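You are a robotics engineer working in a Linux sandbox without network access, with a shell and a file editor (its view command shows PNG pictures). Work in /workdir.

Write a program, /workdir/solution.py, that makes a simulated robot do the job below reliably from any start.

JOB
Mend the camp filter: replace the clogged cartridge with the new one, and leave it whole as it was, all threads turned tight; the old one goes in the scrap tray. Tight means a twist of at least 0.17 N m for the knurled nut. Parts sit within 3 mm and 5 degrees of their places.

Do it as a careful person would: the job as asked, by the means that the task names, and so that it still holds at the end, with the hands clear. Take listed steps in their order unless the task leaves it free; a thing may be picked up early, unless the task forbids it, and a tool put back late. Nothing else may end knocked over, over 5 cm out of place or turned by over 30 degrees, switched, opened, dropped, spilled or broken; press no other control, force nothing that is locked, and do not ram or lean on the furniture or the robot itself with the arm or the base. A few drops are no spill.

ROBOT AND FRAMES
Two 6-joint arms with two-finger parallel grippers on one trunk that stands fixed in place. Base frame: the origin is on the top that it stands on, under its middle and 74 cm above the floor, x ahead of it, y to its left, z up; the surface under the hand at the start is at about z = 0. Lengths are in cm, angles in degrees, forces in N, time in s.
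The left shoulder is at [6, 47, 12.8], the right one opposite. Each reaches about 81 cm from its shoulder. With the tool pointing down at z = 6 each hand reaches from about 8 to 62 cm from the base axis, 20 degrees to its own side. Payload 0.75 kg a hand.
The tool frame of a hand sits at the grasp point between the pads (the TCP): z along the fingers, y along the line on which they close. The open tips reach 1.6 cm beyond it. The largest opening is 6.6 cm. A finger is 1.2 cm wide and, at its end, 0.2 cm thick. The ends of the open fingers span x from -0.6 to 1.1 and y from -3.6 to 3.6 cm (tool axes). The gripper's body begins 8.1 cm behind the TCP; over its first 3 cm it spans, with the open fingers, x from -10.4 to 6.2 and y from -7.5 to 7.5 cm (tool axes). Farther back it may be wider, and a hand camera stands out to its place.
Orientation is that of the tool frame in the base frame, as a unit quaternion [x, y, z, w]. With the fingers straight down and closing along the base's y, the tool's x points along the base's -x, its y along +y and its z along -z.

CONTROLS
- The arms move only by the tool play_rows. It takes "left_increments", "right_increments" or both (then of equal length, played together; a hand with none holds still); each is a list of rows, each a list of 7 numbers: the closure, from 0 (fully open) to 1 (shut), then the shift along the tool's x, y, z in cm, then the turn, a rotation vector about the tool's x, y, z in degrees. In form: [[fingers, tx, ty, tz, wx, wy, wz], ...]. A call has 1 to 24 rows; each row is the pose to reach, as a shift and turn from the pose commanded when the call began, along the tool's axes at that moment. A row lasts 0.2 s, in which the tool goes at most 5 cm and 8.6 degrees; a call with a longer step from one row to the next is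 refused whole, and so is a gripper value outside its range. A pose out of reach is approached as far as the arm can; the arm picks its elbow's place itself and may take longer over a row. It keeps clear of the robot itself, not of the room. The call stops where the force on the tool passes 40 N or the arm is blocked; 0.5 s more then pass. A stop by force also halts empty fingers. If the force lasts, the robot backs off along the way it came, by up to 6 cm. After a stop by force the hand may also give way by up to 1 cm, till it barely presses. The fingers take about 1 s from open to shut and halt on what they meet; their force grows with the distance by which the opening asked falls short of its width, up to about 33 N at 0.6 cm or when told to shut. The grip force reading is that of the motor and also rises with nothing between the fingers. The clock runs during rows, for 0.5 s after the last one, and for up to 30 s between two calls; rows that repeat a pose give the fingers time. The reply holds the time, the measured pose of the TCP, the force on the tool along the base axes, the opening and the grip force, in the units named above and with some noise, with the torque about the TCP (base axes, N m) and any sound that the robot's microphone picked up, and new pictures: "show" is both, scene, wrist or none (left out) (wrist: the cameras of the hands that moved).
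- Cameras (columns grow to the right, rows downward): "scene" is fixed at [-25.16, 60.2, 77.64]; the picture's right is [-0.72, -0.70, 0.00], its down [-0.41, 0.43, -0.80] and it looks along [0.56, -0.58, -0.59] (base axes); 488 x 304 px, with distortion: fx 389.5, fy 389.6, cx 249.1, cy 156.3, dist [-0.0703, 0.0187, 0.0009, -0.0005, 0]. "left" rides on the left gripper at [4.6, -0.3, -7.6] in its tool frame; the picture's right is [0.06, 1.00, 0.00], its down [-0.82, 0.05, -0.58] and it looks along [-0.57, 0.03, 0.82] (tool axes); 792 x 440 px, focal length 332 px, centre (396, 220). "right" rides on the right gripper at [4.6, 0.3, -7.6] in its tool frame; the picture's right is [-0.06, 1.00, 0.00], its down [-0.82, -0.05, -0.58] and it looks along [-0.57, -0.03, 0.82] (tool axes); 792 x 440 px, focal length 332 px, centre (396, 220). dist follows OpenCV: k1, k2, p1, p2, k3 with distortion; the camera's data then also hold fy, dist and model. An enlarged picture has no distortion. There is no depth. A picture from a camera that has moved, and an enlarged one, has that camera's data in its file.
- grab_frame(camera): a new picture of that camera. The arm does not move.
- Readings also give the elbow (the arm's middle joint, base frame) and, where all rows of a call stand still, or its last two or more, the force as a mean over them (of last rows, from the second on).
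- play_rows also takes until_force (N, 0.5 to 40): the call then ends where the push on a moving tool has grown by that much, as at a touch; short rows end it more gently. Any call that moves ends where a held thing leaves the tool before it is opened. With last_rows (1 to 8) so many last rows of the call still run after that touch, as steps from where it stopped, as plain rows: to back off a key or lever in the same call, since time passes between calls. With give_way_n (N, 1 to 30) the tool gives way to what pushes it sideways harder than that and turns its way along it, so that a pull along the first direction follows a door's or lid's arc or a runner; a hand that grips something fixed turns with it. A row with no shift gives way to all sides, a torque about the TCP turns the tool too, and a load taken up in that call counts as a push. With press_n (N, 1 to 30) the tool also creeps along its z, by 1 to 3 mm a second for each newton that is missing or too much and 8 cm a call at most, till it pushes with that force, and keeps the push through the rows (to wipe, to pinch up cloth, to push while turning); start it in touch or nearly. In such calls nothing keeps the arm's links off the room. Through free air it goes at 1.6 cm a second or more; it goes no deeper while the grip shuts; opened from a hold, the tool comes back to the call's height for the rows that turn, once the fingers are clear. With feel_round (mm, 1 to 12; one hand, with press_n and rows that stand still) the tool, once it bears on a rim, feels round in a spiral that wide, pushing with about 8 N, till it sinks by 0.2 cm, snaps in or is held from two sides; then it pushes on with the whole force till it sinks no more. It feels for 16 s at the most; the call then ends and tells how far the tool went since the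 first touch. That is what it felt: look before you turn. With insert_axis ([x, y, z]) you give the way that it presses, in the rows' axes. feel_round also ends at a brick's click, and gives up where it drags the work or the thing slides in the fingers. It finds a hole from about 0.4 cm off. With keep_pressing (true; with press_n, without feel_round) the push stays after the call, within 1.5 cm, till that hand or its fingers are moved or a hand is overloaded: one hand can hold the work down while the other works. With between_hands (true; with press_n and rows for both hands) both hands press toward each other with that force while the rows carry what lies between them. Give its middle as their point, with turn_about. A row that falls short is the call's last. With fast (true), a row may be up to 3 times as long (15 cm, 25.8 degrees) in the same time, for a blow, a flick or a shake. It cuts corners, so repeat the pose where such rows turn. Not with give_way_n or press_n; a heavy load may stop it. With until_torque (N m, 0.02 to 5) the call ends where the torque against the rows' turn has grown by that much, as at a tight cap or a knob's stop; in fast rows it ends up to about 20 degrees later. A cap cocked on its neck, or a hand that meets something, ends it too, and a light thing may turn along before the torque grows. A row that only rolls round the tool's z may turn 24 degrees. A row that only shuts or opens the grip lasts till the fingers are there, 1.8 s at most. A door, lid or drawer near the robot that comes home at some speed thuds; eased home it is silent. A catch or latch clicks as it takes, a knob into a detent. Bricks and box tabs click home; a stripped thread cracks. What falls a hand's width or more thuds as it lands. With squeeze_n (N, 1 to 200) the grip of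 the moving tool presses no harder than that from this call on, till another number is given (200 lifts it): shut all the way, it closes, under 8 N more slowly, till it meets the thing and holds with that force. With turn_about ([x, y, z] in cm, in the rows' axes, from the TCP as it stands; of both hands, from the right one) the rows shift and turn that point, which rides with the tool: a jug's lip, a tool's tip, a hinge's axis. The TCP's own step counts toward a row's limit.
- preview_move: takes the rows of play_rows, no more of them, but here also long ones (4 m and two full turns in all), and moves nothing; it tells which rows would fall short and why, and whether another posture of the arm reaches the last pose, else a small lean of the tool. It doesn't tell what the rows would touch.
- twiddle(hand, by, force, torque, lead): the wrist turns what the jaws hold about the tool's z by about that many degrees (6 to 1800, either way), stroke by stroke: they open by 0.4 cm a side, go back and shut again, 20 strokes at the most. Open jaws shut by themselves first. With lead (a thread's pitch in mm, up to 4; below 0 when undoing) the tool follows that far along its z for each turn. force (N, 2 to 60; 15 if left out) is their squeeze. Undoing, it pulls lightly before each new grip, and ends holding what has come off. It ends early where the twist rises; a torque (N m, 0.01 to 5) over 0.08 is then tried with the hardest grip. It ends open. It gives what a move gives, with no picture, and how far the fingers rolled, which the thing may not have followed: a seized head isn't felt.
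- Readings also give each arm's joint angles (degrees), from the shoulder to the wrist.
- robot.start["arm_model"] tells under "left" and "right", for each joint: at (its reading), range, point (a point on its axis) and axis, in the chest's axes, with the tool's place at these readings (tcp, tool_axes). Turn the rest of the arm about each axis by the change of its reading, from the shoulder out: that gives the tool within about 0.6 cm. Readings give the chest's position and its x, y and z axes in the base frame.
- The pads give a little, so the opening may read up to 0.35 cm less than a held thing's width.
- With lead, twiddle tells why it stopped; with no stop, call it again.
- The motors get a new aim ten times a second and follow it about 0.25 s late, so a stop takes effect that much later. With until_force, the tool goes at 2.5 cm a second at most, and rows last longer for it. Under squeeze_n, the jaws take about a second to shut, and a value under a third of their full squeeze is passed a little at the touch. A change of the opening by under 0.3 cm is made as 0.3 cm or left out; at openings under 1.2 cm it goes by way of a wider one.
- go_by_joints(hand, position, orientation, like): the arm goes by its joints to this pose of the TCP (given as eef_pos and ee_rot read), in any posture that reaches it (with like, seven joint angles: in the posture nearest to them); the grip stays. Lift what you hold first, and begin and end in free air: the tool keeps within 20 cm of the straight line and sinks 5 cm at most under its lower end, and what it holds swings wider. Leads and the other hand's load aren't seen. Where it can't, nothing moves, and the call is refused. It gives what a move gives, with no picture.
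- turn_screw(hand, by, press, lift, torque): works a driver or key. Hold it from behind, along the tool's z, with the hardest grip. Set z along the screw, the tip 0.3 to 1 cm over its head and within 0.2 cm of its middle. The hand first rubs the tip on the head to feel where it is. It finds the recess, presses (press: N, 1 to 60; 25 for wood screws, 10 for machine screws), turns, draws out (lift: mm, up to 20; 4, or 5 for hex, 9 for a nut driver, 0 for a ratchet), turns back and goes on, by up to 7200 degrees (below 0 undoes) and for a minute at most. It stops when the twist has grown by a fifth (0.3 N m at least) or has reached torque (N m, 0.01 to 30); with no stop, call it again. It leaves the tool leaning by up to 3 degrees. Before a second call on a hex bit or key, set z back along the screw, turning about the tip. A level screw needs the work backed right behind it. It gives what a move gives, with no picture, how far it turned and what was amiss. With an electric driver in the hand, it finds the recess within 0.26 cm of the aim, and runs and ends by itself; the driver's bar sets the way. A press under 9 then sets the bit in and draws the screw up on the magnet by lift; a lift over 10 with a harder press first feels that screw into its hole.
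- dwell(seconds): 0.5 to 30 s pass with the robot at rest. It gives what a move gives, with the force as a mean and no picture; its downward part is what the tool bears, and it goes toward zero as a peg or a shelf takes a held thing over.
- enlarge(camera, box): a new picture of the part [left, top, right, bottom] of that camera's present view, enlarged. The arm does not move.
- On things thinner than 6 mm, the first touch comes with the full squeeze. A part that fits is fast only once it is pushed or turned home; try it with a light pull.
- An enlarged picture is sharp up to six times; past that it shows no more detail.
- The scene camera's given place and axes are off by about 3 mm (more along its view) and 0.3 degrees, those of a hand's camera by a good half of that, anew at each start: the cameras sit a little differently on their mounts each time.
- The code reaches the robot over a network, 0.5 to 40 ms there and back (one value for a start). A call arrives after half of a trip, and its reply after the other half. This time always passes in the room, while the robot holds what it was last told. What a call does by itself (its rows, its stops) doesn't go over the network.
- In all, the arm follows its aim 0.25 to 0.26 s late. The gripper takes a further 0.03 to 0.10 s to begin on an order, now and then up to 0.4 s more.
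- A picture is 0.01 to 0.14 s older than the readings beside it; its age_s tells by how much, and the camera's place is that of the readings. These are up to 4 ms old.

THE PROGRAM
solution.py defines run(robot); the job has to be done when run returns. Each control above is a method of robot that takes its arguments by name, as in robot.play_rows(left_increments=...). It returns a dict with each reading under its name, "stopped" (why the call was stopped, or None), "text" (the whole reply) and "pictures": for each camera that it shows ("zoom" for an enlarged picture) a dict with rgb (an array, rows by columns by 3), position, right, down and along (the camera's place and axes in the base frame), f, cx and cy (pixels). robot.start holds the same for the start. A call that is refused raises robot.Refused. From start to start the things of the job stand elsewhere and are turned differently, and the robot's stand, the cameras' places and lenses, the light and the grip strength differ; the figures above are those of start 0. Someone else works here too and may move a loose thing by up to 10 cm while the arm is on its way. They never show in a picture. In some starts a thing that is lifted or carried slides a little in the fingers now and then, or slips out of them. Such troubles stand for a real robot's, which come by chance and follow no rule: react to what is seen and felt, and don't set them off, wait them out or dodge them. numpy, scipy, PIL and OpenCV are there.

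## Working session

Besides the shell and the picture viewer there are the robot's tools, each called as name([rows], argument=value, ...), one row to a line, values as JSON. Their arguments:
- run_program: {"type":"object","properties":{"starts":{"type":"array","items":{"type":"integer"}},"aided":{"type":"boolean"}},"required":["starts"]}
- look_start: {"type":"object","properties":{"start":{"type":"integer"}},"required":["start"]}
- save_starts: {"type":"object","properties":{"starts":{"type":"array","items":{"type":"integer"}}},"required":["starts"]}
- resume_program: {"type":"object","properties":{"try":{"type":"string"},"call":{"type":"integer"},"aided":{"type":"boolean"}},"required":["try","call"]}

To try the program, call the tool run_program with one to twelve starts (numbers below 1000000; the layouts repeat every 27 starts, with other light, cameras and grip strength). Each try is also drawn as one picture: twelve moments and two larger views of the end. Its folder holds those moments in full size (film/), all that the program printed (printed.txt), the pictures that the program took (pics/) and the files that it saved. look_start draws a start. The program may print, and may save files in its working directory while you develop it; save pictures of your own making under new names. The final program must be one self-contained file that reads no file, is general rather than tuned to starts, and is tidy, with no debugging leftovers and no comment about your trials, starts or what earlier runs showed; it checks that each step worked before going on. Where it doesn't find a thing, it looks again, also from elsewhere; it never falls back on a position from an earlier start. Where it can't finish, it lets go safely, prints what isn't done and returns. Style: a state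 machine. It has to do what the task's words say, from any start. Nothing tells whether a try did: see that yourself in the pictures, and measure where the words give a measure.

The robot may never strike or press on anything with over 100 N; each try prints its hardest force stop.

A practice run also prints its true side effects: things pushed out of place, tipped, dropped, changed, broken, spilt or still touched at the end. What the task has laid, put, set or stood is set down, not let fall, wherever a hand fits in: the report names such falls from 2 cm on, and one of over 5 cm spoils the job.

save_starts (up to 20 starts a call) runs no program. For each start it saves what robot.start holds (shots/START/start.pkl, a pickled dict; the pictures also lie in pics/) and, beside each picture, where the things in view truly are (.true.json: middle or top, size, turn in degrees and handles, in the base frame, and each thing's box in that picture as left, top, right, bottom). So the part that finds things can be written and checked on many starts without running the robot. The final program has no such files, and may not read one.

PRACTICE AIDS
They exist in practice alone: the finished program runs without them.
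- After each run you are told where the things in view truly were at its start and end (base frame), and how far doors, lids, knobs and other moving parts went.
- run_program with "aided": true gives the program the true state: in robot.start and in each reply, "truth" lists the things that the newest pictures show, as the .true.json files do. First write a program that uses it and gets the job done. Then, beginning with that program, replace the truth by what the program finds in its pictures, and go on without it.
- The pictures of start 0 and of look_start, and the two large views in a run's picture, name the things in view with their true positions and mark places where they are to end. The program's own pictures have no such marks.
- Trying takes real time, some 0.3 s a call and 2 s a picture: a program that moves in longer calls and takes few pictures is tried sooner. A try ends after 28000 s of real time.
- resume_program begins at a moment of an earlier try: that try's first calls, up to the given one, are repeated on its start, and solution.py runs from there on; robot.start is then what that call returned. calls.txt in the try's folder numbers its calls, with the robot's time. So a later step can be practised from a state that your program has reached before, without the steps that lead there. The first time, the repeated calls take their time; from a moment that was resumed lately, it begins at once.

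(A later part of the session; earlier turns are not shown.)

```bash
cd /workdir && wc -l src/*.py && cat dev/mk.sh && cat src/e_work.py
```

```text
  166 src/a_geom.py
  185 src/b2_models.py
  363 src/b_vision.py
  345 src/c_arm.py
  104 src/d_room.py
  577 src/e_work.py
  362 src/f_job.py
 2102 total
#!/bin/sh
# usage: mk.sh final | mk.sh "python lines"
cd /workdir; cat src/a_geom.py src/b_vision.py src/b2_models.py src/c_arm.py src/d_room.py src/e_work.py src/f_job.py > solution.py
if [ "$1" != final ]; then cat dev/dbg2.py >> solution.py; printf "%b\n" "$1" >> solution.py; fi
python3 -m py_compile solution.py && python3 -c "import os;os.chdir('/tmp');exec(open('/workdir/solution.py').read())"


# ---------------------------------------------------------------- seeing and handling the things

FILTER, TABLE = "filter", "table"
STANDING, SEATED = [0.8, 0.8, 0.15, 0.05, 0.05, 6], [0.5, 0.5, 0.04, 0.05, 0.05, 6]
NUDGES = np.vstack([np.zeros(3), circle(0.19, 0, 4)[[3, 1, 0, 2]], circle(0.32, 0, 8)[1::2]])
STROKE, PITCH, THREAD = 300, 0.1, 0.6
SNUG, TIGHT = 0.13, 0.33


class Part:
    """A thing of the job. It is on the filter, on the table or in an arm's hand, and has its local pose there.

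    seat: its place on the filter; gates: how high over that it meets what it has to go over;
    hover: how far over a gate it is still free; lost_by: the arm that has to look for it, while its place is not known.
    """

    def __init__(self, name, kind, seat=(0, 0, 0), gates=(), hover=0.35, on=FILTER):
        self.name, self.kind, self.seat, self.gates, self.hover = name, kind, np.array(seat, float), gates, hover
        self.on, self.local, self.lost_by = on, Pose(seat) if on == FILTER else None, None


class Bench:
    """The two arms, the things, and what can be done with them."""

    def __init__(self, robot):
        self.belief = Belief()
        self.arm, self.helper = Arm(robot, "right", self.belief), Arm(robot, "left", self.belief)
        self.old = Part("clogged cartridge", CARTRIDGE, (0, 0, 3.8), [1.4])
        self.new = Part("new cartridge", CARTRIDGE, (0, 0, 3.8), [1.4], on=TABLE)
        self.tray = Part("scrap tray", TRAY, on=TABLE)
        self.yoke = Part("yoke", YOKE, (0, 0, 17), [1.3], hover=0.8)
        self.stack = [Part("seal ring", RING, (0, 0, 10.8), [1.6]), Part("carbon block", TOPPED_BLOCK, (0, 0, 11.6), [0.8]),
                      Part("dome", DOME, (0, 0, 3), [12, 0.8]), self.yoke]
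        self.nuts = [Part("near nut", NUT, (-ROD_OFFSET, 0, 18), [0.75]), Part("far nut", NUT, (ROD_OFFSET, 0, 18), [0.75])]
        self.strainer = Part("strainer disc", STRAINER, (0, 0, 14), [0.8], on=TABLE)
        self.parts = [self.tray, self.old, self.new] + self.stack + self.nuts
        self.heights = np.zeros(CELLS.shape[:2])

    # where things are

    def frame(self, on):
        return self.belief.filter() if on == FILTER else Pose() if on == TABLE else on.pose()

    def pose(self, part):
        return self.frame(part.on) @ part.local

    def note(self, part, on, pose):
        part.on, part.local = on, self.frame(on).inverse() @ pose

    def lose(self, arm, part):
        pose = self.pose(part)
        part.on, part.local, part.lost_by = TABLE, upright(flat(pose.p), pose.yaw), arm

    def cloud(self, part):
        return self.pose(part)(part.kind.body)

    def others(self, *but):
        return [part for part in self.parts if part not in but and part.local is not None and not part.lost_by]

    def held(self, arm):
        return next((part for part in self.parts if part.on is arm), None)

    def hang(self, arm):
        """How far the hand and its load reach under the TCP."""
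        part = self.held(arm)
        return max(arm.pose().p[2] - self.cloud(part)[:, 2].min(), FINGERTIP) if part else FINGERTIP

    def clouds(self, *but):
        """All that stands on the table."""
        loose = [self.cloud(part) for part in self.others(*but) if part.on == TABLE]
        return loose + [self.belief.filter()(cloud) for cloud in FILTER_BULK]

    def room(self, *but, extra=()):
        robot = [TRUNK] + [PEDESTAL + flat(arm.shoulder) for arm in (self.arm, self.helper)]
        return Room(self.heights, self.clouds(*but) + robot + list(extra))

    # looking

    def in_front(self, view, part):
        def depth(thing):
            return view.depth(self.pose(thing)(thing.kind.patch[1] * UP))
        return [self.cloud(other) for other in self.others(part) if depth(other) < depth(part) - 0.5]

    def sees_filter(self, arm, view, search=14):
        nuts = [nut for nut in self.nuts if nut.on == FILTER]
        upper = ROD_EDGES + [edge.shifted(nut.local.p) for nut in nuts for edge in NUT.edges]
        blockers = [self.cloud(part) for part in self.others(self.tray)]
        return arm.learn_from_filter(view, upper, blockers, search)

    def look_at_filter(self, arm):
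        view = arm.look()
        if self.sees_filter(arm, view) is False:
            self.belief.filter_moved(1.5, 6)
            if not self.sees_filter(arm, view, search=60):
                raise Trouble("the filter is not where it was")
        return view

    def sight(self, view, part, spread, search=1.0, shift=0):
        """Fit a part's pose. spread is along its own axes; search tells by how many cm it may be off."""
        pose = self.pose(part).shifted(shift)
        spread = np.multiply(spread, [1, 1, 1, 1, 1, 0.01] if part.kind.is_round else [1, 1, 1, 0.1, 1, 1])
        rims = [self.belief.filter()(rim) for rim in BASE_RIMS if part.kind.standing.patch[0] is is_blue]
        pixels = int(np.clip(search * view.scale(pose(part.kind.patch[1] * UP)), 14, 45))
        return locate(view, part.kind.edges, pose, covariance(spread, pose.R), self.in_front(view, part) + rims, pixels)

    def sees(self, view, part, spread=None, share=0.0, search=1.0):
        """Refine a thing's pose from a picture, if it is there."""
        sight = self.sight(view, part, spread or (SEATED if part.on == FILTER else STANDING), search)
        seen = sight.sure and sight.share > share and not self.fits_farther_on(view, part, sight)
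        if seen:
            self.note(part, part.on, sight.pose)
        return seen

    def fits_farther_on(self, view, part, sight):
        """The yoke's sides still match after it was shifted along itself on the table; then it fits better elsewhere."""
        if part.kind is not YOKE or part.on != TABLE:
            return False
        others = (self.sight(view, part, STANDING, shift=far * sight.pose.R[:, 0]) for far in np.arange(-9, 9.1, 1.5))
        return any(other.sure and other.share > sight.share + 0.12 and span(other.pose.p - sight.pose.p) > 0.5
                   for other in others)

    def guesses(self, view, part, kind):
        """Poses on the table that would explain a patch of the thing's colour."""
        colour, z, area = kind.patch
        blockers = self.clouds(part) if colour is is_red else self.clouds(part, self.tray)
        spins = range(0, 360, 20) if kind.tilt and not kind.is_round else [0]
        guesses = [patch @ upright(0 * UP, spin) @ Pose(-flat(kind.mark))
                   for patch, size in view.patches(colour, z, blockers) if 0.35 * area < size < 2.2 * area for spin in spins]
        return [guess for guess in guesses if height_at(self.heights, guess.p) < TALL]

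    def spot(self, views, part, kinds):
        """Search these pictures for a thing that lies somewhere on the table, in one of these attitudes."""
        best, best_score = None, 0
        for view in views:
            for kind in kinds:
                spread = [1, 1, 0.15, 0.05, 0.05, 0.05 if kind.is_round else 10]
                for guess in self.guesses(view, part, kind):
                    search = int(np.clip(1.3 * view.scale(guess.p), 14, 45))
                    sight = locate(view, kind.edges, guess, spread, search=search, reaches=(10, 6, 4, 2.5, 2))
                    score = sight.share * sight.matched ** 0.25
                    if sight.sure and sight.share > 0.6 and score > best_score:
                        best, best_score = (kind, sight.pose), score
        if best:
            part.kind, part.on, part.local = best[0], TABLE, best[1]
        return bool(best)

    @staticmethod
    def lookouts(arm, aside=0.0):
        """Poses from which the arm sees its side of the table."""
        inward = -np.sign(arm.shoulder[1])
        return [arm.out(inward * (bearing - aside), 23 + 0.2 * lean + 0.3 * aside, 30, lean)
                for bearing, lean in ((0, -8), (0, 20), (35, 20), (35, -8), (68, -8), (68, 24))]

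    @staticmethod
    def close_lookouts(arm, point):
        for aside, back in ((0, 5), (0, 15), (15, 10), (-15, 10)):
            near = np.clip(arm.distance(point) - back, 22, 46)
            bearing = np.clip(arm.bearing(point) + aside, -100, 100)
            pose = arm.out(bearing, near, 24, np.clip(2 * (arm.distance(point) - back - near), -20, 30))
            if span(pose.p) > 13:
                yield pose

    def search(self, arm, point):
        """Poses from which to look for a thing that was last at a point: close by, then all round."""
        wide = [arm.out(bearing, distance, 30, lean) for bearing in (-70, -25, 25, 70)
                for distance, lean in ((20, -16), (30, 8), (41, 22))]
        return list(self.close_lookouts(arm, point)) + sorted(wide, key=lambda pose: span(pose([-4, 0, 15]) - point))

    def examine(self, arm, part, kinds):
        """Make sure of a thing that was spotted, and of how it lies, in an enlarged picture from close by."""
        point = self.pose(part)(part.kind.patch[1] * UP)
        for lookout in list(self.close_lookouts(arm, point))[1:]:
            arm.travel(lookout, self.hang(arm))
            if self.spot([arm.zoom(arm.look(), point, max(10, 2 * part.kind.radius))], part, kinds):
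                return True
        return False

    def find(self, arm, part):
        """Look for a thing on the table: where it should be, then from one place after the other."""
        before, kinds = (part.kind, part.local), part.kind.attitudes()
        for lookout in self.search(arm, self.pose(part).p):
            arm.travel(lookout, self.hang(arm))
            view = arm.look()
            if not part.lost_by and self.sees(view, part, share=0.65):
                return
            if self.spot([view], part, kinds) and self.examine(arm, part, kinds):
                return self.note_found(part)
            part.kind, part.local = before
        raise Trouble(f"the {part.name} is nowhere to be seen")

    def note_found(self, part):
        """There is table round what was found. The strainer rides on the carbon block till it comes off."""
        part.lost_by = None
        self.heights[footprint(self.cloud(part), 4) & (self.heights < TALL)] = 0
        if part.kind.standing is BLOCK and self.strainer not in self.parts:
            self.strainer.local, self.strainer.lost_by = upright(flat(self.pose(part).p)), self.arm
            self.stack.insert(2, self.strainer)
            self.parts.append(self.strainer)

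    def measure(self, arm, part, view):
        """Measure how a part lies in the fingers, where it may have slid. Tells whether it was seen."""
        before = part.local
        sight = self.sight(view, part, [0.4, 0.4, 0.4, 3, 3, 3], 0.5)
        if sight.share < 0.8:
            slides = circle(1, 0, 8)[:, [0, 2, 1]] @ arm.pose().R.T
            other = max((self.sight(view, part, [0.6, 0.6, 0.6, 6, 6, 4], 0.7, slide) for slide in slides),
                        key=lambda each: each.matched * each.share)
            if other.matched * other.share > 1.3 * sight.matched * sight.share:
                sight = other
        if sight.sure:
            self.note(part, arm, sight.pose)
            if angle_between(before.axis, part.local.axis) < self.blur(part):
                top, R = part.kind.patch[1] * UP, swing(part.local.axis, before.axis) @ part.local.R
                part.local = Pose(part.local(top) - R @ top, R)
                self.sees(view, part, [0.4, 0.4, 0.4, 0.03, 0.03, 3], search=0)
        return sight.sure

    def blur(self, part):
        """By how many degrees a held part's tilt may be misjudged: more, if the parts inside it show through."""
        way = self.pose(part).p - self.seat(part, 0).p
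        return part.kind.blur + 3 * (part.kind is DOME and span(way) < 1.5 and way[2] < part.gates[0] - 1)

    def inspect(self, arm, part, view):
        if not self.measure(arm, part, view):
            raise Trouble(f"the {part.name} is not seen in the hand")

    def shows_strainer(self, view):
        """Whether the green of the strainer shows through the dome."""
        pixels = view.project(self.belief.filter()(circle(2.1, self.strainer.seat[2] + STRAINER.height)))
        return np.mean(greenness(view.colours(pixels[None])) > 0.03) > 0.12

    # taking and putting

    def work_yaw(self, part):
        """The hand's yaw on the filter: along the yoke for that, else such that it stays clear of the rods."""
        pose = self.belief.filter()
        aside = 35 * np.sign(wrap(self.arm.bearing(pose.p) - pose.yaw))
        return pose.yaw + aside * part.kind.is_round

    def close_on(self, arm, part, yaw, lean=None):
        """Come down on a part, looking on the way, and shut the fingers on it."""
        kind = part.kind

        def grasp():
            pose = self.pose(part)
            return upright(pose.p, yaw if kind.is_round else yaw + wrap(pose.yaw - yaw, 180)) @ kind.grasp(lean)

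        arm.open(kind.opening)
        arm.travel(grasp().raised(kind.clear + 0.5))
        for first in (True, False):
            view = self.look_at_filter(arm) if part.on == FILTER else arm.look()
            if not self.sees(view, part) and (first or not kind.tilt):
                raise Trouble(f"the {part.name} is not under the hand")
            if first and kind.opening < kind.width + 1:
                arm.settle(grasp().raised(kind.clear), FINGERTIP * UP)
            arm.move(grasp(), speed=0.6)
        arm.settle(grasp(), within=0.06 if kind is NUT else 0.15)
        arm.shut(kind.squeeze)
        if not -0.5 < arm.width - kind.width < 0.25:
            raise Trouble(f"the fingers did not close well on the {part.name}")
        return grasp() @ kind.grasp(lean).inverse()

    def pick(self, arm, part, yaw, lean=None):
        """Grip a part and lift it clear of everything."""
        was_on_filter = part.on == FILTER
        guided = part.gates[0] + part.hover + 0.2 if was_on_filter else 1.0
        self.note(part, arm, self.close_on(arm, part, yaw, lean))
        arm.move(arm.pose().raised(guided), speed=0.3 + 0.05 * guided)
        if was_on_filter:
            self.belief.filter_moved(0.05, 0.2)
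        self.measure(arm, part, arm.look())
        arm.rise(self.hang(arm))

    def take(self, arm, part, leans=None):
        """Pick a part up from the filter or the table. If it has fallen over or is hemmed in, that is put right first."""
        if part.on == FILTER:
            return self.pick(arm, part, self.work_yaw(part))
        for _ in range(7):
            self.find(arm, part)
            pose = self.pose(part)
            yaws = None if part.kind.is_round else [pose.yaw, pose.yaw + 180]
            gap, yaw, lean = self.room(part).approach(arm, part.kind, pose.p, yaws, leans)
            if gap > 0 and part.kind is part.kind.standing:
                return self.pick(arm, part, yaw, lean)
            self.put_right(arm, part)
        raise Trouble(f"the {part.name} cannot be stood up")

    def put_right(self, arm, part):
        """Move a part to a roomy place. One that has fallen over is turned towards standing, if there is room for that."""
        room, kind, pose = self.room(part), part.kind, self.pose(part)
        gap, yaw, lean, seen = room.righting(arm, kind, pose) if kind.tilt else (0, 0, 0, kind)
        turns = gap > 0.5
        if not turns:
            gap, yaw, lean = room.squeeze_in(arm, kind, pose)
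            seen = Fallen(kind.standing, -kind.tilt) if kind.tilt and abs(wrap(yaw - pose.yaw)) > 90 else kind
        if gap <= 0:
            return self.draw_clear(arm, part, room)
        part.kind, part.local = seen, upright(pose.p, yaw)
        self.pick(arm, part, yaw, lean)
        if turns:
            part.kind = seen.righted()
            part.local = part.local @ seen.rest @ part.kind.rest.inverse()
        self.park(arm, part)

    def draw_clear(self, arm, part, room):
        """Set the fingertips on a low thing that they cannot get round, and draw it into the open."""
        kind = part.kind.straddled()
        gap, yaw, lean = room.squeeze_in(arm, kind, self.pose(part))
        if gap <= 0 or kind.height > kind.width + 1:
            raise Trouble(f"there is no room for the hand at the {part.name}")
        arm.open(kind.opening)
        arm.travel(upright(self.pose(part).p, yaw).raised(3) @ kind.grasp(lean))
        self.sees(arm.look(), part)
        arm.move(upright(self.pose(part).p, yaw).raised(0.4) @ kind.grasp(lean), speed=0.6)
        arm.sinks(0.9)
        start, way = arm.pose().raised(-0.3), 4 * room.way_out(self.cloud(part) * [1, 1, 0])
        arm.follow([arm.reach(start.shifted(share * way)) for share in arm.shares(14)])
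        part.local = part.local.shifted(way)
        self.lose(arm, part)

    @staticmethod
    def touch_down(arm):
        """Lower the hand till its load bears on something."""
        if arm.sinks(2.5):
            raise Trouble("nothing was felt under the load")

    def let_go(self, arm, part, on):
        pose = self.pose(part)
        arm.open(part.kind.opening)
        self.note(part, on, upright(pose.p, pose.yaw))
        arm.move(arm.pose().raised(part.kind.clear + 0.3), speed=0.6)

    def set_down(self, arm, part, point, yaw):
        """Put a held part on the table or in the tray, and see that it stays there."""
        def goal():
            return upright(point, yaw) @ part.local.inverse()

        fallen = part.kind is not part.kind.standing
        arm.travel(goal().raised(3.5), max(self.hang(arm), goal().p[2] + 3 * fallen))
        self.measure(arm, part, arm.look())
        arm.move(goal().raised(0.3), speed=0.8)
        self.touch_down(arm)
        self.let_go(arm, part, TABLE)
        part.local.p[2] = point[2]
        if fallen:
            self.lose(arm, part)
        elif not self.sees(arm.look(), part):
            self.lose(arm, part)
            raise Trouble(f"the {part.name} did not stay where it was put")

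    def free_spot(self, arm, part, extra=()):
        """A place to put a held part down, roomy and not far from the filter: (point, yaw)."""
        room, kind, middle = self.room(part, extra=extra), part.kind, self.belief.filter().p
        spots = [flat(arm.out(bearing, distance, 0).p) for bearing in range(-80, 81, 4) for distance in range(26, 45, 2)]
        hand = part.local.inverse()
        lean = np.degrees(np.arctan2(span(hand.axis) * np.sign(hand.axis[0]), -hand.axis[2]))
        fallen = kind is not kind.standing

        def merit(point):
            outline = upright(point, arm.bearing(point))(kind.body) * [1, 1, 0]
            return min(room.gap(outline), 7 + 0.4 * kind.height + 6 * fallen) - 0.06 * span(point - middle)

        for point in sorted(spots, key=merit, reverse=True):
            if room.gap(np.linspace(point, middle, 12) + 23 * UP) <= 5 or room.gap(point) <= kind.radius + 1:
                continue
            yaws = [arm.bearing(point) + aside for aside in (range(-150, 151, 30) if fallen else [0])]
            if kind.stays_down:
                yaws = [yaw for yaw in yaws if room.righting(arm, kind, upright(point, yaw))[0] > 2]
            if yaws:
                gap, yaw, _ = room.approach(arm, kind, point, yaws if fallen or not kind.is_round else None, [lean])
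                if gap > 2.5:
                    return point, yaw
        raise Trouble(f"there is no room to put the {part.name} down")

    def park(self, arm, part, extra=()):
        self.set_down(arm, part, *self.free_spot(arm, part, extra))

    def seat(self, part, yaw):
        """Where a part is to sit; the small ones go on the spigot of the one below, wherever that has settled."""
        point = part.seat.copy()
        if part in self.stack[:-2]:
            below = self.stack[1] if part.kind is STRAINER else self.new
            point[:2] = np.clip(below.local.p[:2], -0.15, 0.15)
        return upright(self.belief.filter()(point), yaw if part.kind.is_round else self.belief.filter().yaw)

    def line_up(self, part, yaw, gate, nudge):
        """Hold a part just over what it has to go on to, so that a dip of the arm takes it there."""
        arm = self.arm

        def goal():
            return self.seat(part, yaw).shifted(gate * UP + nudge) @ part.local.inverse()

        arm.move(goal().raised(part.hover + 0.3), speed=1)
        self.inspect(arm, part, self.look_at_filter(arm))
        arm.follow([arm.reach(goal()) - arm.dip(part.hover)])
        arm.settle(goal(), part.local.p, part.hover, within=0.07)
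        if part.kind in (NUT, YOKE):
            self.inspect(arm, part, self.look_at_filter(arm))
            arm.trim(goal(), part.local.p, within=0.05, hovers=True)

    def hold_over(self, part, yaw):
        """Bring a held part over its place. The yoke would hide the rods, so they are seen past its sides first."""
        arm = self.arm
        arm.rise(self.hang(arm))
        self.inspect(arm, part, arm.look())
        over = self.seat(part, yaw).raised(part.gates[0] + part.hover + 1.6) @ part.local.inverse()
        for aside in (-3.5, 3.5) if part.kind is YOKE else ():
            arm.travel(over.shifted(aside * over.R[:, 1]), self.hang(arm))
            self.look_at_filter(arm)
        arm.travel(over, self.hang(arm))
        self.inspect(arm, part, self.look_at_filter(arm))

    def passes(self, part, gate):
        """Lower a part that is lined up over a gate, and work it through where it catches."""
        arm, level = self.arm, part.seat[2] + gate - min(0.7, gate / 2)
        for _ in range(2):
            if arm.sinks(self.pose(part).p[2] - level):
                return True
            arm.nod(-0.4)
            arm.worm(0.7, 0.25, part.local.p)
            arm.relax()
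        return arm.sinks(self.pose(part).p[2] - level)

    def fit(self, part):
        """Put a held part in its place on the filter."""
        arm, yaw = self.arm, self.work_yaw(part)
        self.hold_over(part, yaw)
        for gate in part.gates:
            for nudge in 0.7 * NUDGES[[0, 0, 1, 2, 3, 4]]:
                self.line_up(part, yaw, gate, nudge)
                if self.passes(part, gate):
                    break
                arm.nod(self.pose(part).p[2] - part.seat[2] - gate - part.hover - 0.3)
                self.belief.filter_moved(0.1, 0.5)
            else:
                raise Trouble(f"the {part.name} would not go on")
        left = self.pose(part).p[2] - part.seat[2]
        if left > 0.4:
            arm.move(arm.pose().raised(0.2 - left), speed=0.4)
        self.touch_down(arm)
        self.belief.filter_moved(0.05, 0.2)
        self.inspect(arm, part, self.look_at_filter(arm))
        if not self.sits(part):
            raise Trouble(f"the {part.name} did not go all the way down")
        self.let_go(arm, part, FILTER)
        part.local.p[2] = part.seat[2] - 0.1
        view = self.look_at_filter(arm)
        if not self.sees(view, part) or not self.sits(part):
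            raise Trouble(f"the {part.name} does not sit right")
        if part.kind is DOME and not self.shows_strainer(view):
            self.take(arm, part)
            raise Trouble("the strainer disc is not under the dome")

    def sits(self, part):
        pose = self.belief.filter().inverse() @ self.pose(part)
        return span(pose.p - part.seat) < 0.45 and abs(pose.p[2] - part.seat[2]) < 0.5

    # the nuts

    def nut_grasp(self, nut, roll):
        point = self.pose(nut).p
        return upright(point, self.arm.bearing(point) - roll) @ NUT.grasp()

    def come_to_nut(self, nut):
        arm = self.arm
        arm.open(NUT.opening)
        arm.travel(self.nut_grasp(nut, 0).raised(2.2))
        self.look_at_filter(arm)
        arm.move(self.nut_grasp(nut, 0).raised(0.3), speed=0.6)

    def find_roll_axis(self):
        """Pictures at several rolls of the hand show where the camera sits beside the axis."""
        arm = self.arm
        self.belief.loosen(arm.first + 6, [0.06, 0.06])
        for roll in (0, -STROKE / 2, -STROKE / 5, STROKE / 5):
            arm.roll(roll - arm.q[5])
            self.look_at_filter(arm)

    def grip_nut(self, nut, roll, squeeze=NUT.squeeze):
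        """Roll the open hand, centre it on the nut and shut it."""
        arm = self.arm
        arm.roll(roll - arm.q[5])
        self.look_at_filter(arm)
        arm.settle(self.nut_grasp(nut, roll))
        arm.shut(squeeze)
        if not -0.5 < arm.width - NUT.width < 0.25:
            raise Trouble(f"the fingers did not close well on the {nut.name}")

    @staticmethod
    def slack(nut):
        """By how many degrees a nut can be turned on before it is down on a level yoke."""
        return (nut.local.p[2] - nut.seat[2]) / PITCH * 360

    def turn_nut(self, nut, by, **options):
        before = self.arm.q[5]
        stopped = self.arm.roll(by, **options)
        if nut.on == FILTER:
            height = nut.local.p[2] - PITCH * (self.arm.q[5] - before) / 360
            nut.local.p[2] = nut.seat[2] + np.clip(height - nut.seat[2], -PITCH, THREAD)
        if stopped:
            raise Trouble(f"turning the {nut.name} was stopped: {stopped}")

    def release_nut(self):
        self.arm.relax()
        self.arm.open(NUT.opening)
        self.belief.filter_moved(0.08, 0.4)

    def comes_off(self):
        """A light pull on the nut in the fingers."""
        return self.arm.nod(-0.5) < -0.22

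    def unscrew(self, nut):
        """Turn a nut off its rod; the hand is round it."""
        arm = self.arm
        for _ in range(14):
            at_end = nut.local.p[2] > nut.seat[2] + THREAD - PITCH / 3
            self.grip_nut(nut, STROKE / 2)
            self.turn_nut(nut, -STROKE)
            if at_end and self.comes_off():
                nut.on, nut.local = arm, NUT.grasp().inverse()
                arm.move(arm.pose().raised(1), speed=0.4)
                arm.rise(self.hang(arm))
                self.belief.filter_moved(0.08, 0.4)
                return
            self.release_nut()
        raise Trouble(f"the {nut.name} does not come off")

    def start_nut(self, nut):
        """Set a held nut on its rod and turn it till the thread holds."""
        arm, probe = self.arm, 70
        yaw = arm.bearing(self.seat(nut, 0).p) + STROKE / 2
        self.hold_over(nut, yaw)
        for nudge in NUDGES:
            self.line_up(nut, yaw, nut.gates[0], nudge)
            off = NUT.grasp() @ nut.local
            if span(off.p) > 0.35 or abs(off.p[2]) > 0.6 or off.tilt > NUT.blur + 2:
                raise Trouble(f"the {nut.name} sits askew in the fingers")
            depth = self.pose(nut).p[2] - nut.seat[2] - THREAD + 0.3
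            if arm.nod(depth) > depth - 0.12:
                arm.nod(0.3)
            self.turn_nut(nut, probe, speed=8)
            self.belief.filter_moved(0.08, 0.4)
            arm.relax()
            if not self.comes_off():
                nut.on, nut.local = FILTER, Pose(nut.seat + (THREAD - PITCH * probe / 360) * UP)
                arm.relax()
                self.turn_nut(nut, STROKE - probe)
                return self.release_nut()
            arm.nod(-0.6)
            arm.roll(-probe)
        raise Trouble(f"the {nut.name} does not take the thread")

    def free_turn(self, nut):
        """How far a nut can surely be turned on before the yoke, which rocks on the dome, bears on both."""
        return min(self.slack(nut), sum(self.slack(each) for each in self.nuts) - 200)

    def run_down(self, nut):
        while self.free_turn(nut) > STROKE / 3:
            self.grip_nut(nut, -STROKE / 2)
            self.turn_nut(nut, min(self.free_turn(nut), STROKE))
            self.release_nut()

    def tighten(self, nut):
        """Turn a nut on in small steps till the wrist feels that it is tight."""
        arm, strained = self.arm, 0
        for _ in range(6):
            self.grip_nut(nut, -STROKE / 2, squeeze=200)
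            while arm.q[5] < STROKE / 2 - 10 and strained < 120:
                gently = arm.twist >= SNUG or arm.q[5] < 12 - STROKE / 2
                self.turn_nut(nut, 5 if gently else 20)
                strained = strained + 5 if arm.twist >= SNUG else 0
                if arm.twist >= TIGHT:
                    return self.release_nut()
            self.release_nut()
        raise Trouble(f"the {nut.name} does not get tight")
```

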